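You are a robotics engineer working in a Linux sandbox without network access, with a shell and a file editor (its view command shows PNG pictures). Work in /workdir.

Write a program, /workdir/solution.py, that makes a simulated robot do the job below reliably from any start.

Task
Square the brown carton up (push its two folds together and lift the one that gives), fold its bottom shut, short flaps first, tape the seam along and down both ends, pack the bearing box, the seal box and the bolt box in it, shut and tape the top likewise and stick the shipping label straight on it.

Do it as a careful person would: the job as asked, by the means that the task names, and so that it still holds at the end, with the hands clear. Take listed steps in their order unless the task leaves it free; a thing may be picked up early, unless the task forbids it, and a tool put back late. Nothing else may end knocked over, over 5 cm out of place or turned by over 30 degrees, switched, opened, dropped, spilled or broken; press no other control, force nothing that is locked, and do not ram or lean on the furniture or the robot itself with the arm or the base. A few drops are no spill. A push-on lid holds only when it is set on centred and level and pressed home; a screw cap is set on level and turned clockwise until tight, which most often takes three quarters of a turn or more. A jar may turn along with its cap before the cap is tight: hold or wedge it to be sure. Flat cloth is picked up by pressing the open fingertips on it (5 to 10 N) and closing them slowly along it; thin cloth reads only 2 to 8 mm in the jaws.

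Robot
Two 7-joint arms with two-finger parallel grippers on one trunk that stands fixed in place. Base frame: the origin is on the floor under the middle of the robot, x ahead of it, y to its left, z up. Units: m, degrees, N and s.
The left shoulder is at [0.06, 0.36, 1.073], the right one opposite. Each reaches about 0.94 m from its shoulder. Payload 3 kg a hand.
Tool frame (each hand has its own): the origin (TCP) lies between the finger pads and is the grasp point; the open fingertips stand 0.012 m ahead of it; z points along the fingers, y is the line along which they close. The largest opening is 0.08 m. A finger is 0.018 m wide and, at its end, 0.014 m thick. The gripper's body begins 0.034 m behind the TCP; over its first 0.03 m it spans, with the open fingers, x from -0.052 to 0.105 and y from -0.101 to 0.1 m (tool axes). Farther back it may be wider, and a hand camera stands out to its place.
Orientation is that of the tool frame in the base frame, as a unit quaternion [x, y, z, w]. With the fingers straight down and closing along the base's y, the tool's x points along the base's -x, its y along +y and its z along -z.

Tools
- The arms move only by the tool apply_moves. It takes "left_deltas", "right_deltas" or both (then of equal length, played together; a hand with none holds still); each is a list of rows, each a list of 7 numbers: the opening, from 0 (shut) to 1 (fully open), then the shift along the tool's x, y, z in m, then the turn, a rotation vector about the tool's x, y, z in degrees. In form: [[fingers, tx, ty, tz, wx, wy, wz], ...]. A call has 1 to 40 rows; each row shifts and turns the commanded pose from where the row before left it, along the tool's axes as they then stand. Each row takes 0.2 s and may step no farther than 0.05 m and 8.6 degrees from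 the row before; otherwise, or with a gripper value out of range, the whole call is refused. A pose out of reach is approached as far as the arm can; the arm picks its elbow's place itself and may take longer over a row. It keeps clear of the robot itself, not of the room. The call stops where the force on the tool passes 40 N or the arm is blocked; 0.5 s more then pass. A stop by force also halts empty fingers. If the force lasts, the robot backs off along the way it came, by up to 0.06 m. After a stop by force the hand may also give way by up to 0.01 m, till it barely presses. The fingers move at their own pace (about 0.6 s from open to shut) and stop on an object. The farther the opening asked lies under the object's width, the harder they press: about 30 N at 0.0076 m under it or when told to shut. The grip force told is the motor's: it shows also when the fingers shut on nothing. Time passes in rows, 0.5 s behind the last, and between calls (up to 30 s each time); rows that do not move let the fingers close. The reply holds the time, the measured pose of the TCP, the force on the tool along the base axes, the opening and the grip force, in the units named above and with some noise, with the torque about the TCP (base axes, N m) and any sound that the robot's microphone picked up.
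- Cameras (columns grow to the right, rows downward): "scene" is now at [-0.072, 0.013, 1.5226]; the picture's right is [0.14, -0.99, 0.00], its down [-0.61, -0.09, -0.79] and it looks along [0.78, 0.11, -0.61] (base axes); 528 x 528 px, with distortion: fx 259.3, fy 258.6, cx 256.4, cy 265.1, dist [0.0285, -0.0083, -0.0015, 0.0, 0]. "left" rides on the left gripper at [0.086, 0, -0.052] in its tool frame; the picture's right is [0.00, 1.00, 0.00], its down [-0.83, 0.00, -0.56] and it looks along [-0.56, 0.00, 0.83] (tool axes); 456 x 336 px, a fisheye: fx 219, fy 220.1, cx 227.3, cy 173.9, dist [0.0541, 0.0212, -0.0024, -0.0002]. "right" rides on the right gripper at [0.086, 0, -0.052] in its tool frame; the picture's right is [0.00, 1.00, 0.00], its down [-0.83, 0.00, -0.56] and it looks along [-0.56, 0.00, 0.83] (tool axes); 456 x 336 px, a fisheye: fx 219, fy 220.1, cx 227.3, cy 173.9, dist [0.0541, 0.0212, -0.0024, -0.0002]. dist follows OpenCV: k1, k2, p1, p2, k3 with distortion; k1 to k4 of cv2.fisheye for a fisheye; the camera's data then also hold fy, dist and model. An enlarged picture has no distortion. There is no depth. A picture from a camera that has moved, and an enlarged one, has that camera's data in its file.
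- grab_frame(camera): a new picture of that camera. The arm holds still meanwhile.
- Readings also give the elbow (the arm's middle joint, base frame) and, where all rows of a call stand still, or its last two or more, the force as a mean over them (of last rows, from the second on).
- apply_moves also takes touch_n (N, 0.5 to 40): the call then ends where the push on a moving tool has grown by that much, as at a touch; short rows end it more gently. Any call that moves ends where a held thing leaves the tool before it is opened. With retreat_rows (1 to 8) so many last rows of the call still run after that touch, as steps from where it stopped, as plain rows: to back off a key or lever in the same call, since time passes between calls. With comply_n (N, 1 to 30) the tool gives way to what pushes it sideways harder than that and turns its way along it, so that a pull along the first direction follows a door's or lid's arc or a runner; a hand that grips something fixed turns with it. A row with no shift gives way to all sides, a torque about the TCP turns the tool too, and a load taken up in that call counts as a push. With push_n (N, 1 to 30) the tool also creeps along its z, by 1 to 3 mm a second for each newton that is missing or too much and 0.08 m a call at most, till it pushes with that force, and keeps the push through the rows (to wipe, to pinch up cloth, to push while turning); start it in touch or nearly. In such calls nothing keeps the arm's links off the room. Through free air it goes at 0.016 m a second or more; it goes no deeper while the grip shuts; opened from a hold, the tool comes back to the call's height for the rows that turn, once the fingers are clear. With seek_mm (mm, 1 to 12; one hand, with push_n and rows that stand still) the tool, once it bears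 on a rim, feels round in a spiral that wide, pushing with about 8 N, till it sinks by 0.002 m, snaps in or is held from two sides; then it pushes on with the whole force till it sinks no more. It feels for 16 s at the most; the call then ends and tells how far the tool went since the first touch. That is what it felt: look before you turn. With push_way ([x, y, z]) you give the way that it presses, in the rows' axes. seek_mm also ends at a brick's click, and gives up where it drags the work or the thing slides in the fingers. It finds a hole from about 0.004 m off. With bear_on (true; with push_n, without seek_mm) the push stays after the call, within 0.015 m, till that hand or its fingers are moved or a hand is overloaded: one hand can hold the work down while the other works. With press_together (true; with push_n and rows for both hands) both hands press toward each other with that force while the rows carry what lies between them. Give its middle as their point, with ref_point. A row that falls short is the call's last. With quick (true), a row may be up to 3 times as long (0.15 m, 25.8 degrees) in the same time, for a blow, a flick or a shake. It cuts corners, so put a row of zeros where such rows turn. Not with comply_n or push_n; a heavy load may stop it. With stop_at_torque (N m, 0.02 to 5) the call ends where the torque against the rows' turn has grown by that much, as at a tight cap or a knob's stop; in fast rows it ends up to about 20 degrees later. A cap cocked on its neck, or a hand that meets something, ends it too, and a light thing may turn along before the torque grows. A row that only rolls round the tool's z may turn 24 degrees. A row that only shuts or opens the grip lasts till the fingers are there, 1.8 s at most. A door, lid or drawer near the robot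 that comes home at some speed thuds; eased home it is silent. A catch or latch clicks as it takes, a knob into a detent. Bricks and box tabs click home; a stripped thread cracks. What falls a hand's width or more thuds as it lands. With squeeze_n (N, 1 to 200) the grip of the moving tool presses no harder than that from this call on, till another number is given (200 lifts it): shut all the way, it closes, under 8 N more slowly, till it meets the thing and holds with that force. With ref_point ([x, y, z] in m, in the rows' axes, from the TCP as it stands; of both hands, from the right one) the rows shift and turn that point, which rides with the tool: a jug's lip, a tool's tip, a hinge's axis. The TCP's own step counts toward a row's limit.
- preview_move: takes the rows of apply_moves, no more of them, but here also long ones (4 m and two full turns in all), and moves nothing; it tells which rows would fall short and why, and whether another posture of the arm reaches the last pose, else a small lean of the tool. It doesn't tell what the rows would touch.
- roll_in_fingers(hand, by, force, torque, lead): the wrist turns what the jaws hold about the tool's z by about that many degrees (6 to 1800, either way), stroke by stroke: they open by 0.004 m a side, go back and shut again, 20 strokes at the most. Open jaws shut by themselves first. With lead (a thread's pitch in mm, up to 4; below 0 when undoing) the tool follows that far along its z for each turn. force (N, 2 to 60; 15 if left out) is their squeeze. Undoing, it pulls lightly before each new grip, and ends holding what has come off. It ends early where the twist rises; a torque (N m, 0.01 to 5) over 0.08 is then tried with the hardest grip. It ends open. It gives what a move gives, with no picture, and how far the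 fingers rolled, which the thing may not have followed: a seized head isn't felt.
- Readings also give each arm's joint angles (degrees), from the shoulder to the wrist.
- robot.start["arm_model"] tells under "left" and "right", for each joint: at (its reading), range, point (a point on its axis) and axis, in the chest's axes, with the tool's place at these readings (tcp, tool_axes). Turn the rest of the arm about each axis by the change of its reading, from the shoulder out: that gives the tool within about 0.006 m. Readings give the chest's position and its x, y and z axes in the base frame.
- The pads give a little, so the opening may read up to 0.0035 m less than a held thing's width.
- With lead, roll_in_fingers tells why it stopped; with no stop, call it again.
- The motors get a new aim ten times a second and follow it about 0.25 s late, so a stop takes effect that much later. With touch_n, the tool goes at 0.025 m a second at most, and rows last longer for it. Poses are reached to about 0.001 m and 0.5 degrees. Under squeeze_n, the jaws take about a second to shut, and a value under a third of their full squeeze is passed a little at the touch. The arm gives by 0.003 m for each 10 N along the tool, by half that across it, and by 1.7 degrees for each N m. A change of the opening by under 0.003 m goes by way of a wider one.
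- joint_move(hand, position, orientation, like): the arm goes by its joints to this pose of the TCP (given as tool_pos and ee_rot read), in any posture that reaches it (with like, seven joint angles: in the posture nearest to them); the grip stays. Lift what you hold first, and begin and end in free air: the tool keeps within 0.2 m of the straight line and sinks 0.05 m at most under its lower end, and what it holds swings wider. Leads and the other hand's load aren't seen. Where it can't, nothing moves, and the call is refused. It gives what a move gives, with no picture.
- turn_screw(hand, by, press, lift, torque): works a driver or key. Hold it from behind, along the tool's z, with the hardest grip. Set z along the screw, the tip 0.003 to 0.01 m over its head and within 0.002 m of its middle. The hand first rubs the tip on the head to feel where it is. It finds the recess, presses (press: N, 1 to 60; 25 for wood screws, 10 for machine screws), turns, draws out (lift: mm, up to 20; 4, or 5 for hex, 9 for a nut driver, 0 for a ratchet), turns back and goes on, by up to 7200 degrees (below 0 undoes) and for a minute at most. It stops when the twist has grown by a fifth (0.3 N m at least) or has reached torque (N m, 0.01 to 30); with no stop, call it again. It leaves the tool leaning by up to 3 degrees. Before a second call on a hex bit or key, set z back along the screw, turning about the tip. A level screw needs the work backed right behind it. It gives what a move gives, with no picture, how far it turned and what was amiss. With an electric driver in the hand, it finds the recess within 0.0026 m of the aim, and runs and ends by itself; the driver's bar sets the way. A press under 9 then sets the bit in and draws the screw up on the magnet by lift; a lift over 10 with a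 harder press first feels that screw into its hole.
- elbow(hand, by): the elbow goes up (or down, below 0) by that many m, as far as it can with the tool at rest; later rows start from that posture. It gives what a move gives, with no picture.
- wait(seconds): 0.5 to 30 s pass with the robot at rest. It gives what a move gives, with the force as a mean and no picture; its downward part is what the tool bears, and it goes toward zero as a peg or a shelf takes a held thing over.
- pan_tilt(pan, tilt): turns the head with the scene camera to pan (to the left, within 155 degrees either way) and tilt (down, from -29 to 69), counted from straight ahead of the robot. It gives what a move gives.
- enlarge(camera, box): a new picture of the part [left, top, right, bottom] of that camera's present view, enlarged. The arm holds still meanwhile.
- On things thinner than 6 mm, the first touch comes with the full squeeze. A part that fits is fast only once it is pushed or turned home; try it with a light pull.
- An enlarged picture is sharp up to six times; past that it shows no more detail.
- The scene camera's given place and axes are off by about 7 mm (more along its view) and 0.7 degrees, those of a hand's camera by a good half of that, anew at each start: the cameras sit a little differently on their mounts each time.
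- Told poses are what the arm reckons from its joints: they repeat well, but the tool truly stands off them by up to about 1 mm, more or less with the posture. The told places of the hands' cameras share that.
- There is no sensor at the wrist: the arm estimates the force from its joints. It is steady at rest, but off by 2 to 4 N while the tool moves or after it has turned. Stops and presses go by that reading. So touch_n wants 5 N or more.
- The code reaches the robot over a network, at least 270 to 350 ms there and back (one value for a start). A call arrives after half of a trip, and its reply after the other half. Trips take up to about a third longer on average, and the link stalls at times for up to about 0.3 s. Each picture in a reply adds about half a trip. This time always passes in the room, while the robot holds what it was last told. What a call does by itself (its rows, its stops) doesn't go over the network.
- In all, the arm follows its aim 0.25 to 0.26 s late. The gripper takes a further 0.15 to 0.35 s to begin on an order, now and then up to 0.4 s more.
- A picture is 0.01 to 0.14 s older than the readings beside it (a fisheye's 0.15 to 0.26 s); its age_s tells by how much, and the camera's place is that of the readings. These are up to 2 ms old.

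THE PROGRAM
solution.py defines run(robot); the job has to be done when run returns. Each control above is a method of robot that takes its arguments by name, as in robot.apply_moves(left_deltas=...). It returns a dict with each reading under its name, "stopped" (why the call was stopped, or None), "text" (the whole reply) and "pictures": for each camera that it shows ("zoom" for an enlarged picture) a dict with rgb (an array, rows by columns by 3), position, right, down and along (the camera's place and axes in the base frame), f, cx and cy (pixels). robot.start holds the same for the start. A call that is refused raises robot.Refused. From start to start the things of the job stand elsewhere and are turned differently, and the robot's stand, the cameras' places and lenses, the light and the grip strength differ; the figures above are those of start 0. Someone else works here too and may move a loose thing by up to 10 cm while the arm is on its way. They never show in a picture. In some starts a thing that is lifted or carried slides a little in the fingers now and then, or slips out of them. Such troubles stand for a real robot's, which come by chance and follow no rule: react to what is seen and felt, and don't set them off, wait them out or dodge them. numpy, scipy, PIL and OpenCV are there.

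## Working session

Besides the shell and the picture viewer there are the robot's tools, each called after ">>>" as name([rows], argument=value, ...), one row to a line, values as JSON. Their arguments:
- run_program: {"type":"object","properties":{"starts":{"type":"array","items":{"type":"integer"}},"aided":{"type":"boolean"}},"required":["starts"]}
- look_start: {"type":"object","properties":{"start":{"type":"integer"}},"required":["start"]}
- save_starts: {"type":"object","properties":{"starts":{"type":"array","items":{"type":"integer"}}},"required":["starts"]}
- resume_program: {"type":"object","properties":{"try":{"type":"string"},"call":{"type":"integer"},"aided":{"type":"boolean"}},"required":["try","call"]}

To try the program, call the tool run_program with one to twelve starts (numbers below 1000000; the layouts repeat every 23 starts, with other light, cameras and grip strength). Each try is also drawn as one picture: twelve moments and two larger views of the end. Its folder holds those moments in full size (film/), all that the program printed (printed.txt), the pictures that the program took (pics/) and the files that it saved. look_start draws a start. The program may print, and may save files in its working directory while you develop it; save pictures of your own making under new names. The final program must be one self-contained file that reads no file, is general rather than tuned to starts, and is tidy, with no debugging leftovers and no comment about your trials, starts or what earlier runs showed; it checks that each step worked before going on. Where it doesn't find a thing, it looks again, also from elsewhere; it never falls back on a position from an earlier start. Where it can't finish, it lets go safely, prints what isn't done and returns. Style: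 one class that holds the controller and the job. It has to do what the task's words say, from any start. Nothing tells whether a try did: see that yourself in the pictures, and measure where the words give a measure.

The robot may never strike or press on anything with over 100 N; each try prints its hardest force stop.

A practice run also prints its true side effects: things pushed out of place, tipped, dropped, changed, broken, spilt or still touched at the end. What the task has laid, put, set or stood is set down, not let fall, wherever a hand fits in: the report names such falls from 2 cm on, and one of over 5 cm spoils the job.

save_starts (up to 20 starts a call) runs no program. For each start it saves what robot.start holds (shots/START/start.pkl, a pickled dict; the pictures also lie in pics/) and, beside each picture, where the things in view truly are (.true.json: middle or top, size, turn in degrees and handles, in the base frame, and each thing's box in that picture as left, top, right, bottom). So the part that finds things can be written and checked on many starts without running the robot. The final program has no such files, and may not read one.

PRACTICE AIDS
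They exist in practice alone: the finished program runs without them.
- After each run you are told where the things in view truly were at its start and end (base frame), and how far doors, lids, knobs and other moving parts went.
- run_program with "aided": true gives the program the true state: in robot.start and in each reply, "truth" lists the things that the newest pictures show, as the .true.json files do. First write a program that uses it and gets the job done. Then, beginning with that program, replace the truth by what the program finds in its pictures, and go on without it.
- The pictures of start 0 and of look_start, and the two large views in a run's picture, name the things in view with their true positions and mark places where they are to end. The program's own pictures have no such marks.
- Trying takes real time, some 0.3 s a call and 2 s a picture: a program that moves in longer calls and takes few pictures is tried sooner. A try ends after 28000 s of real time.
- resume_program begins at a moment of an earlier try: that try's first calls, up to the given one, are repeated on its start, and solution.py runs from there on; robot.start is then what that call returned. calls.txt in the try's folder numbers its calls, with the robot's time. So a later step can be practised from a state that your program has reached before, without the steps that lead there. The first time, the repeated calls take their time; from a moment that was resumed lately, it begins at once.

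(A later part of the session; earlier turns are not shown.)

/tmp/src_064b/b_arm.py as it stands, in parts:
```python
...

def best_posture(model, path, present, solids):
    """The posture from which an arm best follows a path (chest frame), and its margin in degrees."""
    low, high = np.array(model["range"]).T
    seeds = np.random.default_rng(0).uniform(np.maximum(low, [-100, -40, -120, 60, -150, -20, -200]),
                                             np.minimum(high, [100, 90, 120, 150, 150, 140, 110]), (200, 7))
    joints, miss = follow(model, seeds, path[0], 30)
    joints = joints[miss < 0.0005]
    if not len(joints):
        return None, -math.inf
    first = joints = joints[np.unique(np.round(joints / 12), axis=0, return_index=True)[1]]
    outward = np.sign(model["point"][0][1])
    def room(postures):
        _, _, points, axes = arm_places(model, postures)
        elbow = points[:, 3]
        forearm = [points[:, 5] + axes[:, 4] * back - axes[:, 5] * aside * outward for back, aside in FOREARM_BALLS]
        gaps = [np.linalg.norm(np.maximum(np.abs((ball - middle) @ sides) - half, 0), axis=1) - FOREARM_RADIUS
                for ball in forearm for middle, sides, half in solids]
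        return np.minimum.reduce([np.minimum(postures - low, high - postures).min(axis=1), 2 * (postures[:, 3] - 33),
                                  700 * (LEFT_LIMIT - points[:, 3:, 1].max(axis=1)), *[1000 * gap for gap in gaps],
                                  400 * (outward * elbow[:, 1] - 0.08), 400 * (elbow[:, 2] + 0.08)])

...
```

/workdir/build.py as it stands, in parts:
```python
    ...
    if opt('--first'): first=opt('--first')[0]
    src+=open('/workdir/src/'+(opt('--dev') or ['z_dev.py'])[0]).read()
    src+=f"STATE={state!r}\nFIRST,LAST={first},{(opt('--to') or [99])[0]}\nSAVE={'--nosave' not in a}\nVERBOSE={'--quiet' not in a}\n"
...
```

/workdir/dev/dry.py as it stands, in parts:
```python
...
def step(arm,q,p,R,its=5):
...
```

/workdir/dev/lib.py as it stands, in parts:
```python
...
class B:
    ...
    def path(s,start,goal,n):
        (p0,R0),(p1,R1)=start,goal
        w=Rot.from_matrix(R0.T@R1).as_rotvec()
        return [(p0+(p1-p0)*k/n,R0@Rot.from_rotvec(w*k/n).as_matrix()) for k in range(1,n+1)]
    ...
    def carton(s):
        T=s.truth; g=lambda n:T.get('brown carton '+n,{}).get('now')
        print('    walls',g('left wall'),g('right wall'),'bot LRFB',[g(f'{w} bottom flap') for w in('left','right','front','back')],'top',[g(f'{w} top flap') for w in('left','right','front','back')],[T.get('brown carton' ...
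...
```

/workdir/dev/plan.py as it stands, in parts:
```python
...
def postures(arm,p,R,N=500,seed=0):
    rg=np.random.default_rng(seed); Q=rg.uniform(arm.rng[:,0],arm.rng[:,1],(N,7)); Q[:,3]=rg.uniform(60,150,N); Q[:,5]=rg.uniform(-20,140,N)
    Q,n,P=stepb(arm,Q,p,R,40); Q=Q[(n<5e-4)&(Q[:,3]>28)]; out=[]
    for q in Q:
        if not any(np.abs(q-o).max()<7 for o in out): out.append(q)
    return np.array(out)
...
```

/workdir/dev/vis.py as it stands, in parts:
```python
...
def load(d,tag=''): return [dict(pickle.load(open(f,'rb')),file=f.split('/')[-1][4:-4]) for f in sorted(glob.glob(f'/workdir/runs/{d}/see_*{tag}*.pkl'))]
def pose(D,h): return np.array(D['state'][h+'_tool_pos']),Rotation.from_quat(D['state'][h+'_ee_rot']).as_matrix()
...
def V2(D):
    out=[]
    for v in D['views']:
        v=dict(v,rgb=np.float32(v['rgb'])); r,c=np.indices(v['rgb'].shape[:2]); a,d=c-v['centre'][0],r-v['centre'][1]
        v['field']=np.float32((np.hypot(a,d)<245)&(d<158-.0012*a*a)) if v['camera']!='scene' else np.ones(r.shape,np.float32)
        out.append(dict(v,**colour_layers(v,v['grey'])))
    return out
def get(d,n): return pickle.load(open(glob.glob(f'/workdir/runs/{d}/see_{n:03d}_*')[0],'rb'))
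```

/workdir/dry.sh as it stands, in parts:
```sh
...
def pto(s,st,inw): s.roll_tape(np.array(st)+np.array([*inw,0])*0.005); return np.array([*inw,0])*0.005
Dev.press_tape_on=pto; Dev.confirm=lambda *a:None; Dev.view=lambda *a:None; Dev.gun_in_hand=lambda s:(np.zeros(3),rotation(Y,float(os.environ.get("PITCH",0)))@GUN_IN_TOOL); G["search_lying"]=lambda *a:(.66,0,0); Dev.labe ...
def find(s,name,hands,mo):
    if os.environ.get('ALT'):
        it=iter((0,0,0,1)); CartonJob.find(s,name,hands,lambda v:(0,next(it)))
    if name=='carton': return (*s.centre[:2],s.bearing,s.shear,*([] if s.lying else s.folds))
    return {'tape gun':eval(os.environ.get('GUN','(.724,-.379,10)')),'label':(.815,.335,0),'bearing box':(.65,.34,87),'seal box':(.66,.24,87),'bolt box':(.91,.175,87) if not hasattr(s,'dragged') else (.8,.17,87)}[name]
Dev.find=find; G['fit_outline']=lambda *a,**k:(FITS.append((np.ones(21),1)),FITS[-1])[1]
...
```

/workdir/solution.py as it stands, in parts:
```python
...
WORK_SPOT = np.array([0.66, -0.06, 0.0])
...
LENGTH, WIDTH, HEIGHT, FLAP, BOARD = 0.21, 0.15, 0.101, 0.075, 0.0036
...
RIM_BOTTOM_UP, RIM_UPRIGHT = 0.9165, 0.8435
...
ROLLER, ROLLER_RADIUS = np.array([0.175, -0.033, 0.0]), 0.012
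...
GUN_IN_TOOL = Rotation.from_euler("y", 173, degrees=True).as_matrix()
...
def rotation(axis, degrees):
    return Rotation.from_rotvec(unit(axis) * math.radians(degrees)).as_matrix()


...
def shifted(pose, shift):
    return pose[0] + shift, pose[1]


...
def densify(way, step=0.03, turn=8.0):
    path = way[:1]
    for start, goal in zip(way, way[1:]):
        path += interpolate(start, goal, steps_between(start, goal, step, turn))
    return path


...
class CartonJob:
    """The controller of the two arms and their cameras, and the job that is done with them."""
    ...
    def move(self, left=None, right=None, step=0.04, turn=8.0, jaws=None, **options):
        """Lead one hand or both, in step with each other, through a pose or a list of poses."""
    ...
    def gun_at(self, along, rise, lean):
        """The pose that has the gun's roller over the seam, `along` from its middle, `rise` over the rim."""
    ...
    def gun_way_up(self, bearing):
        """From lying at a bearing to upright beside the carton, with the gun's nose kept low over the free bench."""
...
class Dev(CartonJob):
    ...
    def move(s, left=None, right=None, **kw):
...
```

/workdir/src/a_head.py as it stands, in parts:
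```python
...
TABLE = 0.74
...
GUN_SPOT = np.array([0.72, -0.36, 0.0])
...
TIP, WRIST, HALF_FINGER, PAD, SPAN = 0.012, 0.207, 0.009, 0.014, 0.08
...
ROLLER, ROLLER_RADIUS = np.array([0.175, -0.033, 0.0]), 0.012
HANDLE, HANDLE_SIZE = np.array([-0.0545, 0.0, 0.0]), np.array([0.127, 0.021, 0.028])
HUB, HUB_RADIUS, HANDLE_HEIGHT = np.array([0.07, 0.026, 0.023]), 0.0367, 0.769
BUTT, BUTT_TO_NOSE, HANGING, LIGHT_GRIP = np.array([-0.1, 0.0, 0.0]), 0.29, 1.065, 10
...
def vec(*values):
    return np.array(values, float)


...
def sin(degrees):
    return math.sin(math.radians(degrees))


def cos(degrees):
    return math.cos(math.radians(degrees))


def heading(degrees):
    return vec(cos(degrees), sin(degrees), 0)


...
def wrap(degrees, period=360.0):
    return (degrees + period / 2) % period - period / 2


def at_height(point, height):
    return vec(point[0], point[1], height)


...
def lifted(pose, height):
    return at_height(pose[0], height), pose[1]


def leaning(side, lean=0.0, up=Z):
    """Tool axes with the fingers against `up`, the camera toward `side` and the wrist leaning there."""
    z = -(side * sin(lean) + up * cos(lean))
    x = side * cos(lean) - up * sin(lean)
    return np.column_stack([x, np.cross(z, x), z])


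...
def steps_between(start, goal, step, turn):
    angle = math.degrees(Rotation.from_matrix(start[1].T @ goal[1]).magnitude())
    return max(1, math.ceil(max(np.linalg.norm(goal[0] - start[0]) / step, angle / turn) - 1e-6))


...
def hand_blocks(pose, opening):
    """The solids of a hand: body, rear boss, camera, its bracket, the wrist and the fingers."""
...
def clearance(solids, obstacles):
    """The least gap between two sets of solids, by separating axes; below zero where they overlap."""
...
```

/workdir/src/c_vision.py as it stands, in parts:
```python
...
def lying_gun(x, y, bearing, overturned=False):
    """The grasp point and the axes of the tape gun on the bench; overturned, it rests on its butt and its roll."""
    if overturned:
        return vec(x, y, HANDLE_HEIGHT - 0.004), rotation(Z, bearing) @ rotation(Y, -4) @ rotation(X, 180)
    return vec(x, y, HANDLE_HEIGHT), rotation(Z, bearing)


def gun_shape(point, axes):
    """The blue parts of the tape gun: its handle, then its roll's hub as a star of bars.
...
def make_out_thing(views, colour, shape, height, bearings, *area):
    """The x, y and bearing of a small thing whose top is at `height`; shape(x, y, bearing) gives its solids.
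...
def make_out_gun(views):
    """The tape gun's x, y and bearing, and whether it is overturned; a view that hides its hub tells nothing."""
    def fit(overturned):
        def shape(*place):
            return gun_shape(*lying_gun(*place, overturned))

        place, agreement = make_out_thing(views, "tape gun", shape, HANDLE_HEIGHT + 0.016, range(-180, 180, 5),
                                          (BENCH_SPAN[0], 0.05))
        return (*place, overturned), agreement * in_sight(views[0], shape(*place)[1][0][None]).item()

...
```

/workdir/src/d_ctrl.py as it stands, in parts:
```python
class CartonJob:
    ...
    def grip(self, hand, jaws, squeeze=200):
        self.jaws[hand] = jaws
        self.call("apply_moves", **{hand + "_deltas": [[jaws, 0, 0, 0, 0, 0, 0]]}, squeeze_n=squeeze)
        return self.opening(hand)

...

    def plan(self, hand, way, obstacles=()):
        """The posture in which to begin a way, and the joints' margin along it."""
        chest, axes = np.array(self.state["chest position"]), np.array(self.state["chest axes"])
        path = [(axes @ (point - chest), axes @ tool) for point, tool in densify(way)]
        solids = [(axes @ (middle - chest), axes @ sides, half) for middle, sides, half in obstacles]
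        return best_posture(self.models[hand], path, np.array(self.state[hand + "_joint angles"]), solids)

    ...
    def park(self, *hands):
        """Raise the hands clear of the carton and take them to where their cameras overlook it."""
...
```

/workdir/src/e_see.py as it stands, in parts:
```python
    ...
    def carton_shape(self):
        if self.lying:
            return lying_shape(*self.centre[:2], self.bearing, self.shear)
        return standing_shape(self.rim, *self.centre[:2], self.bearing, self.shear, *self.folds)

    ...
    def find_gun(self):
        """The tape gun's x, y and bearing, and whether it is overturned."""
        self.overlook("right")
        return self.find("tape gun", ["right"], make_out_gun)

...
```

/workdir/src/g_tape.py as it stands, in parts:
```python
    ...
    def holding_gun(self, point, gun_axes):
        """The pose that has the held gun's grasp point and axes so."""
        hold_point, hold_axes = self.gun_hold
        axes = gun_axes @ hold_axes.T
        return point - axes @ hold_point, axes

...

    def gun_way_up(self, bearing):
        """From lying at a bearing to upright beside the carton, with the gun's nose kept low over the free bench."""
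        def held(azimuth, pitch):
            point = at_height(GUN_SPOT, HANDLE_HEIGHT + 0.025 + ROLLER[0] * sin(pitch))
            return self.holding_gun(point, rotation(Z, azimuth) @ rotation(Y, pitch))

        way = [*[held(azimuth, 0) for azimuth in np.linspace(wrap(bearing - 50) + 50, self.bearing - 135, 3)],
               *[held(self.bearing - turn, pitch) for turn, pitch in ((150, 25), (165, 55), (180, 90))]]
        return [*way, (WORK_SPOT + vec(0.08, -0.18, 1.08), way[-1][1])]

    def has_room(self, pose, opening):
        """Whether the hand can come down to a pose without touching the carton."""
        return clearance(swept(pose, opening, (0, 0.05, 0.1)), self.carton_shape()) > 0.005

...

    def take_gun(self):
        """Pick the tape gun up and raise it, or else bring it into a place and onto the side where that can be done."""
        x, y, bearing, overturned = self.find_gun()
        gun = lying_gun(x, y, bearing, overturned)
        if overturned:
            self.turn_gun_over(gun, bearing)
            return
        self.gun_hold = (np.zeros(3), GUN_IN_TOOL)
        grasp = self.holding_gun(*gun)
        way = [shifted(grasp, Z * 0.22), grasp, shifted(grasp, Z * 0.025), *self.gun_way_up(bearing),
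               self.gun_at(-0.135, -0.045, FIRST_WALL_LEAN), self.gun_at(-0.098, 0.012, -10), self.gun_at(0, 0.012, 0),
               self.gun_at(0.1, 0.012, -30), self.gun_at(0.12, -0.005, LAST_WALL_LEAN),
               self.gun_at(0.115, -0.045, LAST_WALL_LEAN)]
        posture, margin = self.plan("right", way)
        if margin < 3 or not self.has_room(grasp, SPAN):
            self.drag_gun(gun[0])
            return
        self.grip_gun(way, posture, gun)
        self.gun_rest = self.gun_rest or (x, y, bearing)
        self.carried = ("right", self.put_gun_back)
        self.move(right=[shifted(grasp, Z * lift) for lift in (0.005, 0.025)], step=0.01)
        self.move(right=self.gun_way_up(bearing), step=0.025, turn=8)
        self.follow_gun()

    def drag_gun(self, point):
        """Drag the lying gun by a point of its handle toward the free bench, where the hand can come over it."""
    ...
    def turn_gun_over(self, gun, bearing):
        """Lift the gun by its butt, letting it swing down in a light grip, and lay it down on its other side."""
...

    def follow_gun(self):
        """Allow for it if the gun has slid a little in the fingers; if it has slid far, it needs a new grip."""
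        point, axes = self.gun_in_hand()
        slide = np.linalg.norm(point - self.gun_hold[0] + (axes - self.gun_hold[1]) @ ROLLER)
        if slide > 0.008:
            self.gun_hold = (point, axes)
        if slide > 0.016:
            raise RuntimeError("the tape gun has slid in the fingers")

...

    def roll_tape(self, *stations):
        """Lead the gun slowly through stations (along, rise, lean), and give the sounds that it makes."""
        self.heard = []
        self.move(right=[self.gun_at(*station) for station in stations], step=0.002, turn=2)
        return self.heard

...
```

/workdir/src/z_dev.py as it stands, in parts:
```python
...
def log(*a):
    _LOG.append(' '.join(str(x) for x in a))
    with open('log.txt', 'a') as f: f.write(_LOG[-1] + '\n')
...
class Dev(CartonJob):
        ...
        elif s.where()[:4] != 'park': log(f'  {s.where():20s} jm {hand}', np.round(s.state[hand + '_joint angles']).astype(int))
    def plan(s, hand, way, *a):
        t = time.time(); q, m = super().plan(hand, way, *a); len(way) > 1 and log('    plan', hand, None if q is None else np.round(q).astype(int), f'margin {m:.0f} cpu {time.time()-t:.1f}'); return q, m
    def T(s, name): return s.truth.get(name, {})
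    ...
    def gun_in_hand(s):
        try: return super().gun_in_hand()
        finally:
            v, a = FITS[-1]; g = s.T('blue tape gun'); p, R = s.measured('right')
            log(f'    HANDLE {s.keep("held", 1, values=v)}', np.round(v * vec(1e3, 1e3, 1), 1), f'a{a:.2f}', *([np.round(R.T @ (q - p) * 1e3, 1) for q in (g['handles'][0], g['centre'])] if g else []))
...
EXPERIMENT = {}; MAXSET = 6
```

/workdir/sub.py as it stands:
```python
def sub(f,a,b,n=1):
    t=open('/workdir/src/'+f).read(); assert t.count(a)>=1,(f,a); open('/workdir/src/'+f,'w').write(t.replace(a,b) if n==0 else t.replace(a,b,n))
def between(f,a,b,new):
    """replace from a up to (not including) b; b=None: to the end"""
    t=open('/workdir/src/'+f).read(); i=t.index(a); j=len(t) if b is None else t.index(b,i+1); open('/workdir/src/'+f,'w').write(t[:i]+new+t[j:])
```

```bash
cd /workdir; ls runs/064_start0 | grep -i gun; cat > /tmp/t.py <<'E'
exec(open('/workdir/dev/vis.py').read())
for n in (19,20,21):
    vs=V2(get('063_start5',n)); print(make_out_thing(vs,'tape gun',lambda *p:gun_shape(*lying_gun(*p,True)),.785,range(-180,180,5),(-.6,.05)))
for f in sorted(glob.glob('runs/06[34]_start*/see_*_tape?gun.pkl')):
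    if 'start5' in f: continue
    D=pickle.load(open(f,'rb')); v,a=make_out_gun(V2(D)); print(f[13:16],np.round((np.array(v[:3])-D['values'])*[1e3,1e3,1],1),int(v[3]),round(a,2),end='; ')
E
python3 /tmp/t.py
sed -i "s/'tape gun':eval(os.environ.get('GUN','(.724,-.379,10)'))/'tape gun':eval(os.environ.get('GUN','(.724,-.379,10,0)'))/; s/Dev.press_tape_on=pto;/Dev.press_tape_on=pto; Dev.is_taped=lambda s:0;/" dry.sh
./build.py; ./dry.sh 2>&1 | cut -c1-190 | grep -A22 "== 3\|== 13"
```

```text
see_015_tapegun.pkl
see_016_conftapegun.pkl
see_017_tapegun.pkl
see_018_conftapegun.pkl
see_065_tapegun.pkl
see_066_conftapegun.pkl
(array([ 0.7962, -0.1641, 41.3014]), np.float64(0.9318181818181818))
(array([ 0.7975, -0.1614, 40.8817]), np.float64(0.9736842105263158))
(array([ 0.7952, -0.163 , 41.8147]), np.float64(0.8269230769230769))
== 3 shutting and taping the bottom t=115.80000000000058
slide_by_flap:1179   marg L64(j4) R61(j4) q4 110/105 q6 67/52 ely 0.33 gap 6 err 0 | [12,-4,13,110,6,67,-37] [16,16,14,113,-5,52,-57] hh inf
      HANDS fold_long_flap:1243 12
fold_long_flap:1243  marg L52(j2) R57(j4) q4 78/112 q6 63/52 ely 0.28 gap 11 err 0 | [6,47,36,79,-29,63,-74] [73,42,-61,113,94,52,-102] hh 20
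      HANDS fold_long_flap:1244 20
fold_long_flap:1244  marg L54(j2) R57(j2) q4 72/113 q6 67/52 ely 0.29 gap 9 err 0 | [6,42,38,72,-25,74,-77] [73,42,-61,113,94,52,-102] hh 81
      HANDS fold_long_flap:1252 21
      HANDS fold_long_flap:1254 14
fold_long_flap:1254  marg L56(j6) R57(j2) q4 116/113 q6 23/52 ely 0.31 gap 3 err 0 | [9,25,27,117,-30,23,27] [73,42,-61,113,94,52,-102] hh 14
      HANDS fold_long_flap:1255 19
fold_long_flap:1255  marg L56(j6) R57(j4) q4 117/114 q6 23/53 ely 0.29 gap 7 err 0 | [9,25,27,117,-30,23,27] [76,34,-70,117,85,55,-101] hh 49
    plan right [-34  35  41  88 -24  73   3] margin 14 cpu 0.4
tape_seam:1454       marg L56(j6) R14(j7) q4 117/59 q6 23/27 ely 0.29 gap 171 err 0 | [9,25,27,117,-30,23,27] [-26,80,59,59,63,37,105] hh inf
<lambda>:2           marg L56(j6) R14(j7) q4 117/60 q6 23/34 ely 0.29 gap 212 err 0 | [9,25,27,117,-30,23,27] [-30,79,62,67,66,34,100] hh inf
<lambda>:2           marg L56(j6) R17(j7) q4 117/67 q6 23/32 ely 0.29 gap 212 err 0 | [9,25,27,117,-30,23,27] [-31,75,63,69,67,32,102] hh inf
tape_seam:1458       marg L56(j6) R14(j7) q4 117/66 q6 23/14 ely 0.29 gap 83 err 0 | [9,25,27,117,-30,23,27] [-51,71,90,106,76,14,22] hh 108
      HANDS <lambda>:2 15
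<lambda>:2           marg L56(j6) R17(j2) q4 117/106 q6 23/4 ely 0.29 gap 27 err 0 | [9,25,27,117,-30,23,27] [-52,82,97,111,99,4,1] hh 15
      HANDS tape_seam:1463 18
tape_seam:1463       marg L39(j2) R17(j2) q4 55/111 q6 24/4 ely 0.42 gap 31 err 0 | [-15,59,57,75,-12,68,-91] [-52,82,97,111,99,4,1] hh 117
tape_seam:1465       marg L38(j2) R17(j2) q4 75/111 q6 64/4 ely 0.37 gap 95 err 0 | [-14,61,56,77,-13,64,-90] [-52,82,97,111,99,4,1] hh 112
<lambda>:2           marg L38(j2) R18(j2) q4 77/111 q6 64/4 ely 0.37 gap 88 err 0 | [-14,61,56,77,-13,64,-90] [-55,56,93,132,139,28,-49] hh inf
tape_seam:1468       marg L38(j2) R13(j5) q4 77/133 q6 64/29 ely 0.37 gap 94 err 0 | [-14,61,56,77,-13,64,-90] [-30,33,73,145,151,55,-96] hh inf
--
== 13 shutting and taping the top t=566.5999999999891
      HANDS fold_long_flap:1243 15
      HANDS fold_long_flap:1244 20
fold_long_flap:1244  marg L49(j2) R51(j2) q4 77/111 q6 60/51 ely 0.28 gap 14 err 0 | [6,45,36,77,-27,66,-75] [67,48,-53,111,102,51,-109] hh 81
      HANDS fold_long_flap:1252 21
      HANDS fold_long_flap:1254 14
fold_long_flap:1254  marg L47(j6) R51(j2) q4 116/111 q6 14/51 ely 0.28 gap 3 err 0 | [23,31,11,116,-27,14,26] [67,48,-53,111,102,51,-109] hh 14
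      HANDS fold_long_flap:1255 19
fold_long_flap:1255  marg L47(j6) R53(j2) q4 116/113 q6 14/51 ely 0.26 gap 7 err 0 | [23,31,11,116,-27,14,26] [69,39,-61,117,94,53,-109] hh 49
    plan right [-17  30  19  89 -11  70  -5] margin 17 cpu 0.4
tape_seam:1454       marg L47(j6) R18(j7) q4 116/49 q6 14/48 ely 0.26 gap 198 err 0 | [23,31,11,116,-27,14,26] [-14,80,34,49,86,50,101] hh inf
<lambda>:2           marg L47(j6) R18(j7) q4 116/50 q6 14/49 ely 0.26 gap 205 err 0 | [23,31,11,116,-27,14,26] [-17,76,36,59,89,49,95] hh inf
      HANDS <lambda>:2 15
      HANDS tape_seam:1463 18
tape_seam:1468       marg L31(j2) R16(j5) q4 76/139 q6 59/60 ely 0.37 gap 93 err 0 | [-13,68,55,76,-17,59,-91] [-8,33,49,143,148,67,-94] hh inf
<lambda>:2           marg L31(j2) R16(j5) q4 76/142 q6 59/66 ely 0.37 gap 170 err 0 | [-13,68,55,76,-17,59,-91] [-9,33,48,142,146,66,-92] hh inf
<lambda>:2           marg L31(j2) R18(j5) q4 76/140 q6 59/66 ely 0.37 gap 170 err 0 | [-13,68,55,76,-17,59,-91] [-6,40,43,140,144,68,-96] hh inf
tape_seam:1475       marg L31(j2) R18(j5) q4 76/138 q6 59/60 ely 0.37 gap 103 err 0 | [-13,68,55,76,-17,59,-91] [-24,29,61,143,146,64,-50] hh inf
tape_seam:1476       marg L33(j2) R18(j5) q4 74/143 q6 63/64 ely 0.38 gap 152 err 0 | [-16,64,57,74,-16,66,-92] [-24,29,61,143,146,64,-50] hh inf
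put_gun_back:1412    marg L35(j2) R8(j5) q4 74/92 q6 66/41 ely 0.38 gap 155 err 0 | [-16,64,57,74,-16,66,-92] [-22,48,24,92,-25,52,3] hh inf
== 14 sticking the label on t=763.0000000000197
    plan left [-21  23  16 114 -99   0   1] margin 24 cpu 0.3
    plan left [ 39  26 -30 114  99   1   7] margin 20 cpu 0.3
```

```bash
cd /workdir; cat > /tmp/g.py <<'E'
import sys,runpy,os; sys.path.insert(0,'/workdir/dev'); import dry, numpy as np
os.chdir('/tmp'); G=runpy.run_path('/workdir/solution.py'); G=G['Dev'].move.__globals__; globals().update({k:v for k,v in G.items() if k[0]!='_'})
def job(rim,bearing=60,centre=None,pitch=0):
    r=dry.Dry(); j=CartonJob(r); j.lying=False; j.rim=rim; j.bearing=bearing; j.folds=np.full(4,90.); j.centre=WORK_SPOT.copy() if centre is None else centre; j.gun_hold=(np.zeros(3),rotation(Y,pitch)@GUN_IN_TOOL); return j
def taping(j,b=10,p=(.724,-.379)):
    g=j.holding_gun(*lying_gun(*p,b)); wall,lid=LENGTH/2+BOARD+ROLLER_RADIUS,BOARD+ROLLER_RADIUS
    st=[(-wall-.025,.03,25),(-wall,-.042,57),(-wall,0,57),(-wall-.006,lid,20),(-.098,lid,-10),(-.05,lid,-10),(0,lid,0),(.02,lid,-15),(.098,lid,-30),(wall+.009,lid,-55),(wall,-.003,-80),(wall,-.038,-80),(wall,-.032,-40),(wall+.04,-.032,-40)]
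    return [shifted(g,Z*.22),g,*j.gun_way_up(b),*[j.gun_at(*s) for s in st]]
def track(q,way):
    arm=dry.ARM['right']; Q=[]; E=0
    for p,R in densify(way,.01,3): q,e=dry.step(arm,q,p,R,30 if not Q else 5); Q.append(q); E=max(E,e)
    Q=np.array(Q); m=np.minimum(Q-arm.rng[:,0],arm.rng[:,1]-Q); return Q,f'marg {m.min():.0f}(j{m.min(0).argmin()+1}) q4 {Q[:,3].min():.0f} q6 {Q[:,5].min():.0f} err {E*1000:.0f}'
E
cat > /tmp/t.py <<'E'
exec(open('/tmp/g.py').read())
for rim in (RIM_BOTTOM_UP,RIM_UPRIGHT):
  for pitch in (0,5,-5):
    j=job(rim,pitch=pitch); way=taping(j); q0=dry.step(dry.ARM['right'],np.array([0,25,0,90,0,75,0.]),*way[0],30)[0]; print(rim,pitch)
    for j3 in (-20,0,15,30,45,60,75):
        Q,t=track(np.array([-j3*.8,30,j3,90,-j3*.55,73,0.]),way); print('  ',Q[0].round().astype(int),t,Q[-1].round().astype(int))
E
python3 /tmp/t.py
```

```text
0.9165 0
   [ 14  30 -19  89   8  69 -16] marg 9(j5) q4 65 q6 47 err 0 [ 16   2  25 146 154  66 -27]
   [ -2  29   1  89  -2  69 -10] marg 10(j5) q4 65 q6 43 err 0 [ -7   2  48 146 154  65 -28]
   [-14  29  15  89  -9  70  -6] marg 10(j5) q4 64 q6 41 err 0 [-39  10  80 146 152  62 -34]
   [-25  32  29  89 -17  71  -2] marg 12(j5) q4 65 q6 36 err 0 [-44  20  84 145 150  57 -42]
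   [-34  36  42  88 -25  73   3] marg 7(j2) q4 66 q6 -6 err 0 [-47  46  86 142 147  44 -63]
   [-42  41  54  88 -33  76   7] marg 0(j2) q4 67 q6 -32 err 46 [-43  97  81 147 -19 -32  55]
   [-46  46  61  87 -40  79  11] marg 0(j2) q4 69 q6 -32 err 46 [-43  97  81 147 -19 -32  55]
0.9165 5
   [ 14  27 -19  95   9  62 -17] marg 1(j5) q4 62 q6 40 err 0 [ 21   0  22 146 158  59 -28]
   [ -2  26   1  95  -1  61 -11] marg 2(j5) q4 62 q6 39 err 0 [ -2   0  44 146 158  59 -28]
   [-15  26  16  95  -8  62  -7] marg 4(j5) q4 62 q6 39 err 0 [-34  -2  77 146 159  59 -27]
   [-27  29  30  95 -16  63  -2] marg 0(j5) q4 62 q6 35 err 4 [-118    0  160  146  158   59  -28]
   [-37  33  44  94 -25  65   3] marg 6(j5) q4 63 q6 -10 err 0 [-47  31  89 143 155  47 -55]
   [-45  39  55  93 -34  68   8] marg 0(j6) q4 65 q6 -33 err 80 [-42  77  81 147 -20 -33  75]
   [-50  44  63  93 -41  72  12] marg 0(j7) q4 65 q6 -33 err 78 [-42  80  81 147 -18 -33  71]
0.9165 -5
   [ 13  33 -18  83   7  77 -16] marg 14(j5) q4 68 q6 50 err 0 [ 11   4  28 146 150  72 -28]
   [ -1  32   1  83  -3  77 -10] marg 15(j5) q4 67 q6 46 err 0 [-12   6  51 146 149  71 -29]
   [-12  33  15  83 -10  77  -6] marg 16(j5) q4 66 q6 44 err 0 [-37  17  76 145 145  65 -37]
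   [-23  35  29  83 -18  79  -1] marg 21(j5) q4 66 q6 37 err 0 [-43  30  81 144 142  57 -47]
   [-31  39  41  82 -26  81   3] marg 6(j2) q4 67 q6 0 err 0 [-47  59  85 140 139  40 -69]
   [-38  44  52  81 -33  84   7] marg 0(j2) q4 69 q6 -5 err 0 [-47  61  85 140 139  39 -70]
   [-41  48  59  81 -39  86   9] marg 0(j2) q4 70 q6 -5 err 0 [-47  61  85 140 139  39 -70]
0.8435 0
   [ 14  30 -19  89   8  69 -16] marg 10(j5) q4 58 q6 47 err 0 [ 17  14  23 145 153  74 -35]
   [ -2  29   1  89  -2  69 -10] marg 13(j5) q4 57 q6 43 err 0 [ -4  18  42 145 150  71 -40]
   [-14  29  15  89  -9  70  -6] marg 15(j5) q4 57 q6 41 err 0 [-20  26  57 144 147  66 -47]
   [-25  32  29  89 -17  71  -2] marg 19(j2) q4 57 q6 37 err 0 [-33  40  68 142 143  58 -58]
   [-34  36  42  88 -25  73   3] marg 1(j2) q4 58 q6 -2 err 0 [-42  64  75 139 140  43 -77]
   [-42  41  54  88 -33  76   7] marg 0(j2) q4 60 q6 -4 err 0 [-42  64  75 139 140  43 -77]
   [-46  46  61  87 -40  79  11] marg 0(j2) q4 61 q6 -4 err 0 [-42  64  75 139 140  43 -77]
0.8435 5
   [ 14  27 -19  95   9  62 -17] marg 2(j5) q4 54 q6 40 err 0 [ 22  12  20 146 158  68 -35]
   [ -2  26   1  95  -1  61 -11] marg 5(j5) q4 54 q6 39 err 0 [  1  14  39 145 156  66 -39]
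   [-15  26  16  95  -8  62  -7] marg 7(j5) q4 54 q6 39 err 0 [-17  21  56 144 154  63 -45]
   [-27  29  30  95 -16  63  -2] marg 10(j5) q4 54 q6 35 err 0 [-30  32  68 143 151  58 -55]
   [-37  33  44  94 -25  65   3] marg 2(j2) q4 55 q6 -9 err 0 [-39  51  75 141 149  48 -72]
   [-45  39  55  93 -34  68   8] marg 0(j2) q4 57 q6 -32 err 108 [-43  98  72 145 -26 -32  58]
   [-50  44  63  93 -41  72  12] marg 0(j2) q4 58 q6 -32 err 105 [-43  98  72 145 -26 -32  57]
0.8435 -5
   [ 13  33 -18  83   7  77 -16] marg 17(j5) q4 61 q6 50 err 0 [ 12  17  25 145 147  79 -36]
   [ -1  32   1  83  -3  77 -10] marg 20(j5) q4 60 q6 46 err 0 [ -7  22  44 144 143  75 -42]
   [-12  33  15  83 -10  77  -6] marg 23(j2) q4 59 q6 44 err 0 [-23  31  58 143 139  68 -49]
   [-23  35  29  83 -18  79  -1] marg 18(j2) q4 59 q6 40 err 0 [-35  47  68 141 134  57 -60]
   [-31  39  41  82 -26  81   3] marg 0(j2) q4 60 q6 4 err 0 [-44  76  76 137 131  37 -79]
   [-38  44  52  81 -33  84   7] marg 0(j2) q4 62 q6 4 err 0 [-44  76  76 137 131  37 -79]
   [-41  48  59  81 -39  86   9] marg 0(j2) q4 62 q6 4 err 0 [-44  76  76 137 131  37 -79]
```

```bash
cd /workdir; cat > /tmp/e.py <<'E'
from sub import *
sub('b_arm.py','''def best_posture(model, path, present, solids):
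    """The posture from which an arm best follows a path (chest frame), and its margin in degrees."""
''','''def best_posture(model, path, present, solids, least_bend):
    """The posture from which an arm best follows a path (chest frame), and its margin in degrees.

    A wrist that must stay bent by `least_bend` cannot flip over on the way.
    """
''')
sub('b_arm.py','''2 * (postures[:, 3] - 33),
                                  700 *''','''2 * (postures[:, 3] - 33),
                                  postures[:, 5] - least_bend,
                                  700 *''')
sub('d_ctrl.py','def plan(self, hand, way, obstacles=()):','def plan(self, hand, way, obstacles=(), least_bend=-math.inf):')
sub('d_ctrl.py','''        return best_posture(self.models[hand], path, np.array(self.state[hand + "_joint angles"]), solids)''','''        return best_posture(self.models[hand], path, np.array(self.state[hand + "_joint angles"]), solids, least_bend)''')
sub('g_tape.py','''        posture, margin = self.plan("right", way)
        if margin < 3 or not''','''        posture, margin = self.plan("right", way, least_bend=15)
        if margin < 3 or not''')
sub('z_dev.py','def plan(s, hand, way, *a):\n        t = time.time(); q, m = super().plan(hand, way, *a)','def plan(s, hand, way, *a, **k):\n        t = time.time(); q, m = super().plan(hand, way, *a, **k)')
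E
PYTHONPATH=. python3 /tmp/e.py; ./build.py; cat >> /tmp/g.py <<'E'
def gun_solids(j,pose):
    hp,ha=j.gun_hold; p=pose[0]+pose[1]@hp; A=pose[1]@ha
    return [(p+A@c,A,vec(*h)) for c,h in ((HANDLE,HANDLE_SIZE/2),((.07,.026,0),(.052,.052,.029)),((.15,-.02,0),(.039,.027,.029)))]
def room(j,way): return min(clearance(gun_solids(j,p)+hand_blocks(p,.022),j.carton_shape()) for p in densify(way,.02,6))*1000
def posture(j,way):
    j.state['right_joint angles']=[4,25,-6,84,2,83,-1]; return j.plan('right',way,least_bend=15)
E
cat > /tmp/t.py <<'E'
exec(open('/tmp/g.py').read())
for rim in (RIM_BOTTOM_UP,RIM_UPRIGHT):
  for b,p in ((10,(.724,-.379)),(-20,(.70,-.33)),(30,(.78,-.40))):
    j=job(rim); way=taping(j,b,p); q,m=posture(j,way); Q,t=track(q,way); print(rim,q.round(),round(m),t,Q[-1].round())
    *up,u90,top=j.gun_way_up(b); end=way[-1]; rest=shifted(way[1],Z*.025); H=rim+.21
    for name,back in (('A',[lifted(end,max(H,end[0][2]+.03)),lifted(up[-1],H),*up[::-1]]),
                      ('B',[j.gun_at(.15,.04,-40),j.gun_at(0,.04,-30),lifted(up[-1],H),*up[::-1]]),
                      ('C',[j.gun_at(.15,.04,-40),j.gun_at(-.03,.04,-20),j.gun_at(-.16,.04,-10),*up[::-1]]),
                      ('D',[j.gun_at(.15,.04,-40),lifted(u90,rim+.225),*up[::-1]]),
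                      ('E',[j.gun_at(.15,.04,-40),top if rim<.9 else shifted(top,Z*.06),*up[::-1]])):
        w=[end,*back,rest]; print('   ',name,track(Q[-1],w)[1],f'room {room(j,w[1:]):.0f}',[steps_between(a,c,.04,8) for a,c in zip(w,w[1:])])
E
python3 /tmp/t.py
```

```text
0.9165 [-28.  33.  34.  89. -20.  71.  -0.] 12 marg 13(j5) q4 65 q6 27 err 0 [-45.  28.  85. 144. 148.  54. -48.]
    A marg 0(j6) q4 80 q6 -33 err 172 room 18 [3, 13, 5, 5, 4, 6, 6, 1]
    B marg 15(j5) q4 91 q6 27 err 0 room 13 [2, 5, 9, 5, 5, 4, 6, 6, 1]
    C marg 15(j5) q4 92 q6 30 err 0 room -21 [2, 6, 5, 8, 5, 4, 6, 6, 1]
    D marg 15(j5) q4 91 q6 26 err 0 room 13 [2, 13, 6, 5, 4, 6, 6, 1]
    E marg 15(j5) q4 91 q6 27 err 0 room 13 [2, 11, 6, 5, 4, 6, 6, 1]
0.9165 [-21.  26.  27.  96. -10.  67.  29.] 12 marg 12(j5) q4 65 q6 36 err 0 [-44.  20.  84. 145. 150.  57. -42.]
    A marg 13(j5) q4 93 q6 -2 err 0 room 18 [3, 13, 5, 5, 4, 4, 4, 1]
    B marg 14(j5) q4 93 q6 34 err 0 room 13 [2, 5, 9, 5, 5, 4, 4, 4, 1]
    C marg 14(j5) q4 94 q6 36 err 0 room -21 [2, 6, 5, 8, 5, 4, 4, 4, 1]
    D marg 14(j5) q4 93 q6 32 err 0 room 13 [2, 13, 6, 5, 4, 4, 4, 1]
    E marg 14(j5) q4 93 q6 34 err 0 room 13 [2, 11, 6, 5, 4, 4, 4, 1]
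0.9165 [ -6.  40.   6.  71.  -8.  76. -29.] 10 marg 10(j5) q4 65 q6 42 err 0 [-11.   2.  52. 146. 154.  65. -28.]
    A marg 9(j5) q4 74 q6 41 err 0 room 18 [3, 13, 5, 5, 4, 7, 7, 2]
    B marg 10(j5) q4 74 q6 41 err 0 room 13 [2, 5, 9, 5, 5, 4, 7, 7, 2]
    C marg 10(j5) q4 74 q6 42 err 0 room -21 [2, 6, 5, 8, 5, 4, 7, 7, 2]
    D marg 10(j5) q4 74 q6 42 err 0 room 13 [2, 13, 6, 5, 4, 7, 7, 2]
    E marg 10(j5) q4 74 q6 42 err 0 room 13 [2, 11, 6, 5, 4, 7, 7, 2]
0.8435 [-21.  31.  24.  89. -14.  70.  -3.] 18 marg 17(j5) q4 57 q6 41 err 0 [-28.  33.  65. 143. 145.  62. -53.]
    A marg 14(j5) q4 91 q6 29 err 0 room 18 [3, 13, 3, 5, 4, 6, 6, 1]
    B marg 16(j5) q4 92 q6 41 err 0 room 13 [2, 5, 9, 3, 5, 4, 6, 6, 1]
    C marg 16(j5) q4 92 q6 41 err 0 room -6 [2, 6, 5, 7, 5, 4, 6, 6, 1]
    D marg 16(j5) q4 92 q6 41 err 0 room 13 [2, 13, 5, 5, 4, 6, 6, 1]
    E marg 16(j5) q4 92 q6 41 err 0 room 17 [2, 11, 5, 5, 4, 6, 6, 1]
0.8435 [-21.  26.  27.  96. -10.  67.  29.] 18 marg 19(j2) q4 57 q6 37 err 0 [-33.  40.  68. 142. 143.  58. -58.]
    A marg 15(j5) q4 93 q6 15 err 0 room 18 [3, 13, 3, 5, 4, 4, 4, 1]
    B marg 18(j5) q4 93 q6 36 err 0 room 13 [2, 5, 9, 3, 5, 4, 4, 4, 1]
    C marg 18(j5) q4 94 q6 38 err 0 room -6 [2, 6, 5, 7, 5, 4, 4, 4, 1]
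    D marg 18(j5) q4 93 q6 41 err 0 room 13 [2, 13, 5, 5, 4, 4, 4, 1]
    E marg 18(j5) q4 94 q6 40 err 0 room 17 [2, 11, 5, 5, 4, 4, 4, 1]
0.8435 [-21.  43.  28.  70. -22.  78. -22.] 19 marg 18(j5) q4 57 q6 40 err 0 [-31.  37.  67. 142. 144.  59. -56.]
    A marg 15(j5) q4 73 q6 21 err 0 room 18 [3, 13, 3, 5, 4, 7, 7, 2]
    B marg 17(j5) q4 73 q6 39 err 0 room 13 [2, 5, 9, 3, 5, 4, 7, 7, 2]
    C marg 17(j5) q4 74 q6 40 err 0 room -6 [2, 6, 5, 7, 5, 4, 7, 7, 2]
    D marg 17(j5) q4 73 q6 41 err 0 room 13 [2, 13, 5, 5, 4, 7, 7, 2]
    E marg 17(j5) q4 73 q6 41 err 0 room 17 [2, 11, 5, 5, 4, 7, 7, 2]
```

```bash
cd /workdir; cat > /tmp/e.py <<'E'
from sub import *
between('g_tape.py','    def gun_way_up(','    def has_room','''    def gun_carried(self, azimuth, pitch=0):
        """The pose that has the gun over the free bench, with its nose clear of the carton and just off the bench."""
        point = GUN_SPOT - Y * 0.05 * max(0, sin(azimuth)) + Z * (HANDLE_HEIGHT + 0.025 + ROLLER[0] * sin(pitch))
        return self.holding_gun(point, rotation(Z, azimuth) @ rotation(Y, pitch))

    def gun_way_up(self, bearing):
        """From lying at a bearing to upright beside the carton."""
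        way = [*map(self.gun_carried, np.linspace(bearing, self.bearing - 135, 3)),
               *[self.gun_carried(self.bearing - turn, pitch) for turn, pitch in ((150, 25), (165, 55), (180, 90))]]
        return [*way, (WORK_SPOT + vec(0.08, -0.18, 1.08), way[-1][1])]

''')
sub('g_tape.py','''    def take_gun(self):
        """Pick the tape gun up and raise it, or else bring it into a place and onto the side where that can be done."""
''','''    def pick_gun_up(self):
        """Pick the tape gun up and give its bearing, or else bring it to a place and a side where that can be done."""
''')
sub('g_tape.py','''            self.turn_gun_over(gun, bearing)
            return
''','''            self.turn_gun_over(gun, bearing)
            return None
''')
sub('g_tape.py','''            self.drag_gun(gun[0])
            return
''','''            self.drag_gun(gun[0])
            return None
''')
sub('g_tape.py','''        self.move(right=self.gun_way_up(bearing), step=0.025, turn=8)
        self.follow_gun()
''','''        return bearing

    def take_gun(self):
        """Raise the tape gun beside the carton; allow for it if it has slid a little in the fingers on the way."""
        bearing = self.pick_gun_up()
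        if self.carried:
            self.move(right=self.gun_way_up(bearing), step=0.025)
            point, axes = self.gun_in_hand()
            slide = np.linalg.norm(point + (axes - GUN_IN_TOOL) @ ROLLER)
            if slide > 0.008:
                self.gun_hold = (point, axes)
            if slide > 0.016:
                raise RuntimeError("the tape gun has slid in the fingers")
''')
between('g_tape.py','    def follow_gun(','    def roll_tape','''    def lay_gun_down(self, way):
        rest = self.holding_gun(*lying_gun(*self.gun_rest))
        self.move(right=[*way, shifted(rest, Z * 0.025)])
        self.move(right=shifted(rest, Z * 0.002), step=0.005)
        self.grip("right", 0.7)
        self.carried = self.gun_rest = None
        self.move(right=shifted(rest, Z * 0.1))

    def put_gun_back(self):
        """Take the gun over the carton, down to the free bench and low across it to where it lay."""
        _, *way = self.gun_way_up(self.gun_rest[2])[::-1]
        self.lay_gun_down([shifted(self.aim["right"], Z * 0.075), lifted(way[0], self.rim + 0.225), *way[1:]])

    def fetch_gun_back(self):
        """Take a gun that has slipped from the hand back to where it lay."""
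        self.park()
        bearing = self.pick_gun_up()
        if self.carried:
            self.lay_gun_down(map(self.gun_carried, np.linspace(bearing, self.gun_rest[2], 3)))

''')
sub('c_vision.py','''        place, agreement = make_out_thing(views, "tape gun", shape, HANDLE_HEIGHT + 0.016, range(-180, 180, 5),''','''        place, agreement = make_out_thing(views, "tape gun", shape, HANDLE_HEIGHT + 0.016, range(-130, 230, 5),''')
E
PYTHONPATH=. python3 /tmp/e.py; mkdir -p exp; cat > exp/flip.py <<'E'
def flip(job):
    job.lying = False; job.rim = RIM_UPRIGHT; job.bearing = 60; job.folds = np.full(4, 90.); job.centre = WORK_SPOT.copy()
    for k in range(3):
        x, y, b, o = job.find_gun(); log('GUN', x, y, b, o, job.T('blue tape gun'))
        if k == 2: break
        job.turn_gun_over(lying_gun(x, y, b, o), b)
    job.take_gun(); job.put_gun_back(); job.find_gun()
EXPERIMENT[1] = flip
E
./build.py --exp exp/flip.py --to 1; ALL=1 ./dry.sh 2>&1 | cut -c1-170 | grep -A34 "== 1" | cut -c1-90,120-; ./build.py --exp exp/flip.py --to 1; for g in "(.796,-.264,41,1)" "(.7,-.4,-100,1)" "(.8,-.35,170,1)" "(.75,-.4,100,1)"  "(.9,-.25,-74,1)"; do echo $g; GUN=$g ./dry.sh 2>&1 | grep -A5 "== 1" | cut -c1-110|tail -4; done
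```

```text
== 1 setting the carton up t=9.400000000000002
GUN 0.724 -0.379 10 0 {}
    plan right [ -90   52   90  129  -69   49 -151] margin 25 cpu 0.3
    plan right [-34   3  30 135   8  23 -21] margin 25 cpu 0.4
grip_gun:1327        marg L54(j4) R36(j6) q4 120/136 q6 47/3 ely 0.28 gap 148 err 0 | [34,136,-9,3,-10] hh inf
grip_gun:1329        marg L54(j4) R27(j6) q4 120/132 q6 47/-6 ely 0.28 gap 163 err 0 | [34,132,-11,-6,-8] hh inf
grip_gun:1330        marg L54(j4) R27(j6) q4 120/132 q6 47/-6 ely 0.28 gap 188 err 0 | [34,132,-11,-6,-8] hh inf
turn_gun_over:1406   marg L54(j4) R29(j6) q4 120/131 q6 47/-4 ely 0.28 gap 149 err 0 | [34,131,14,35,-24] hh inf
turn_gun_over:1407   marg L54(j4) R43(j4) q4 120/131 q6 47/35 ely 0.28 gap 195 err 0 | [34,131,14,35,-24] hh inf
turn_gun_over:1408   marg L54(j4) R46(j4) q4 120/93 q6 47/37 ely 0.28 gap 181 err 0 | [34,107,-32,37,-160] hh inf
turn_gun_over:1409   marg L54(j4) R49(j7) q4 120/107 q6 47/37 ely 0.28 gap 181 err 0 | [34,107,-32,37,-160] hh inf
turn_gun_over:1410   marg L54(j4) R32(j6) q4 120/110 q6 47/-1 ely 0.28 gap 150 err 0 | [34129,-106,-1,-87] hh inf
turn_gun_over:1411   marg L54(j4) R32(j6) q4 120/129 q6 47/-1 ely 0.28 gap 194 err 0 | [34129,-106,-1,-87] hh inf
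turn_gun_over:1412   marg L54(j4) R28(j4) q4 120/136 q6 47/-3 ely 0.28 gap 177 err 0 | [34,146,-47,3,-143] hh inf
GUN 0.724 -0.379 10 0 {}
    plan right [ -90   52   90  129  -69   49 -151] margin 25 cpu 0.7
    plan right [-34   3  30 135   8  23 -21] margin 25 cpu 0.4
grip_gun:1327        marg L54(j4) R36(j6) q4 120/136 q6 47/3 ely 0.28 gap 148 err 0 | [34,136,-9,3,-10] hh inf
grip_gun:1329        marg L54(j4) R27(j6) q4 120/132 q6 47/-6 ely 0.28 gap 163 err 0 | [34,132,-11,-6,-8] hh inf
grip_gun:1330        marg L54(j4) R27(j6) q4 120/132 q6 47/-6 ely 0.28 gap 188 err 0 | [34,132,-11,-6,-8] hh inf
turn_gun_over:1406   marg L54(j4) R29(j6) q4 120/131 q6 47/-4 ely 0.28 gap 149 err 0 | [34,131,14,35,-24] hh inf
turn_gun_over:1407   marg L54(j4) R43(j4) q4 120/131 q6 47/35 ely 0.28 gap 195 err 0 | [34,131,14,35,-24] hh inf
turn_gun_over:1408   marg L54(j4) R46(j4) q4 120/93 q6 47/37 ely 0.28 gap 181 err 0 | [34,107,-32,37,-160] hh inf
turn_gun_over:1409   marg L54(j4) R49(j7) q4 120/107 q6 47/37 ely 0.28 gap 181 err 0 | [34,107,-32,37,-160] hh inf
turn_gun_over:1410   marg L54(j4) R32(j6) q4 120/110 q6 47/-1 ely 0.28 gap 150 err 0 | [34129,-106,-1,-87] hh inf
turn_gun_over:1411   marg L54(j4) R32(j6) q4 120/129 q6 47/-1 ely 0.28 gap 194 err 0 | [34129,-106,-1,-87] hh inf
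turn_gun_over:1412   marg L54(j4) R28(j4) q4 120/136 q6 47/-3 ely 0.28 gap 177 err 0 | [34,146,-47,3,-143] hh inf
GUN 0.724 -0.379 10 0 {}
    plan right [-21  31  24  89 -14  70  -3] margin 18 cpu 0.5
grip_gun:1327        marg L54(j4) R57(j2) q4 120/91 q6 47/56 ely 0.28 gap 193 err 0 | [34,93,-19,56,-1] hh inf
grip_gun:1329        marg L54(j4) R49(j2) q4 120/91 q6 47/50 ely 0.28 gap 194 err 0 | [34,91,-21,50,1] hh inf
grip_gun:1330        marg L54(j4) R49(j2) q4 120/91 q6 47/50 ely 0.28 gap 205 err 0 | [34,91,-21,50,1] hh inf
pick_gun_up:1353     marg L54(j4) R50(j2) q4 120/91 q6 47/50 ely 0.28 gap 199 err 0 | [34,92,-20,51,0] hh inf
take_gun:1360        marg L54(j4) R47(j7) q4 120/93 q6 47/41 ely 0.28 gap 168 err 0 | [34,112,96,55,35] hh inf
lay_gun_down:1416    marg L54(j4) R46(j7) q4 120/92 q6 47/41 ely 0.28 gap 172 err 0 | [34,92,-23,52,2] hh inf
(.796,-.264,41,1)
    plan right [ -66   60   81  108  -61   53 -186] margin 19 cpu 0.5
    plan right [-28  22  31 113   4  33 -45] margin 25 cpu 0.5
GUN 0.796 -0.264 41 1 {}
    plan right [ -66   60   81  108  -61   53 -186] margin 19 cpu 0.4
(.7,-.4,-100,1)
    plan right [ 42  35 -40  93   2  65 -75] margin 25 cpu 0.4
GUN 0.7 -0.4 -100 1 {}
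    plan right [ 42  35 -40  93   2  65 -75] margin 25 cpu 0.3
GUN 0.7 -0.4 -100 1 {}
(.8,-.35,170,1)
    plan right None margin -inf cpu 0.1
    plan right None margin -inf cpu 0.2
    plan right [ 7 38 -9 84  9 34 -5] margin 25 cpu 0.2
    plan right [ 30  42 -32  92  66  12 -47] margin 25 cpu 0.4
(.75,-.4,100,1)
    plan right [ 11  52 -45  66  50  89  47] margin 25 cpu 0.4
    plan right [ -38   47   34   69   -6   77 -109] margin 25 cpu 0.3
GUN 0.75 -0.4 100 1 {}
    plan right [ 11  52 -45  66  50  89  47] margin 25 cpu 0.3
(.9,-.25,-74,1)
    plan right None margin -inf cpu 0.1
    plan right None margin -inf cpu 0.1
    plan right None margin -inf cpu 0.1
    plan right None margin -inf cpu 0.1
```

```bash
cd /workdir; cat > /tmp/e.py <<'E'
from sub import *
between('g_tape.py','    def turn_gun_over(','        posture, margin, way = max','''    def turn_gun_over(self, gun, bearing):
        """Lift the gun by its butt, letting it swing down in a light grip, and lay it down on its other side."""
        def butt_at(elevation):
            return at_height(GUN_SPOT + X * 0.145, TABLE) + (Z * sin(elevation) - X * 1.06 * cos(elevation)) * BUTT_TO_NOSE

        point, axes = gun
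        butt, options = point + axes @ BUTT, []
        places = np.linspace(at_height(butt, HANGING), at_height(butt_at(75), HANGING), 4)
        for first, last, lean in ((bearing, -180, 20), (bearing - 180, 0, -20)):
            grasp = (butt, leaning(heading(first)))
            turns = np.linspace((wrap(first + 135) - 135, -lean), (last, lean), 4)
            way = [shifted(grasp, Z * 0.22), grasp,
                   *[(place, leaning(heading(azimuth), tilt)) for place, (azimuth, tilt) in zip(places, turns)],
                   *[(butt_at(elevation), leaning(heading(last), lean * elevation / 68))
                     for elevation in (68, 55, 40, 25, 6)]]
            if self.has_room(grasp, SPAN):
                options.append((*self.plan("right", way, least_bend=5), way))
''')
E
PYTHONPATH=. python3 /tmp/e.py; ./build.py --exp exp/flip.py --to 1; for g in "(.724,-.379,10,0)" "(.66,-.36,0,1)" "(.796,-.264,41,1)" "(.7,-.4,-100,1)" "(.75,-.4,100,1)"; do echo $g; GUN=$g ./dry.sh 2>&1 | grep -A5 "== 1" | cut -c1-110|tail -4|head -3; done
```

```text
(.724,-.379,10,0)
    plan right [ 102  -60  -89  116  -62   79 -155] margin 25 cpu 0.4
    plan right [ 57  19 -64 120  21  54 -28] margin 25 cpu 0.4
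GUN 0.724 -0.379 10 0 {}
(.66,-.36,0,1)
    plan right [ -85   64   98  129  -65   80 -136] margin 25 cpu 0.4
    plan right [ 89  31 -93 132  39  56 -28] margin 25 cpu 0.4
GUN 0.66 -0.36 0 1 {}
(.796,-.264,41,1)
    plan right [ -54   62   82   94  -63   81 -186] margin 22 cpu 0.4
    plan right [-29  30  38  98 -21  59 -26] margin 25 cpu 0.4
GUN 0.796 -0.264 41 1 {}
(.7,-.4,-100,1)
    plan right [ 41  32 -43  98  24  60 -90] margin 25 cpu 0.4
GUN 0.7 -0.4 -100 1 {}
    plan right [ 41  32 -43  98  24  60 -90] margin 25 cpu 0.6
(.75,-.4,100,1)
    plan right [-44  46  47  79 -34  70  86] margin 25 cpu 0.6
    plan right [-41  44  42  79 -30  68 -96] margin 25 cpu 0.3
GUN 0.75 -0.4 100 1 {}
```

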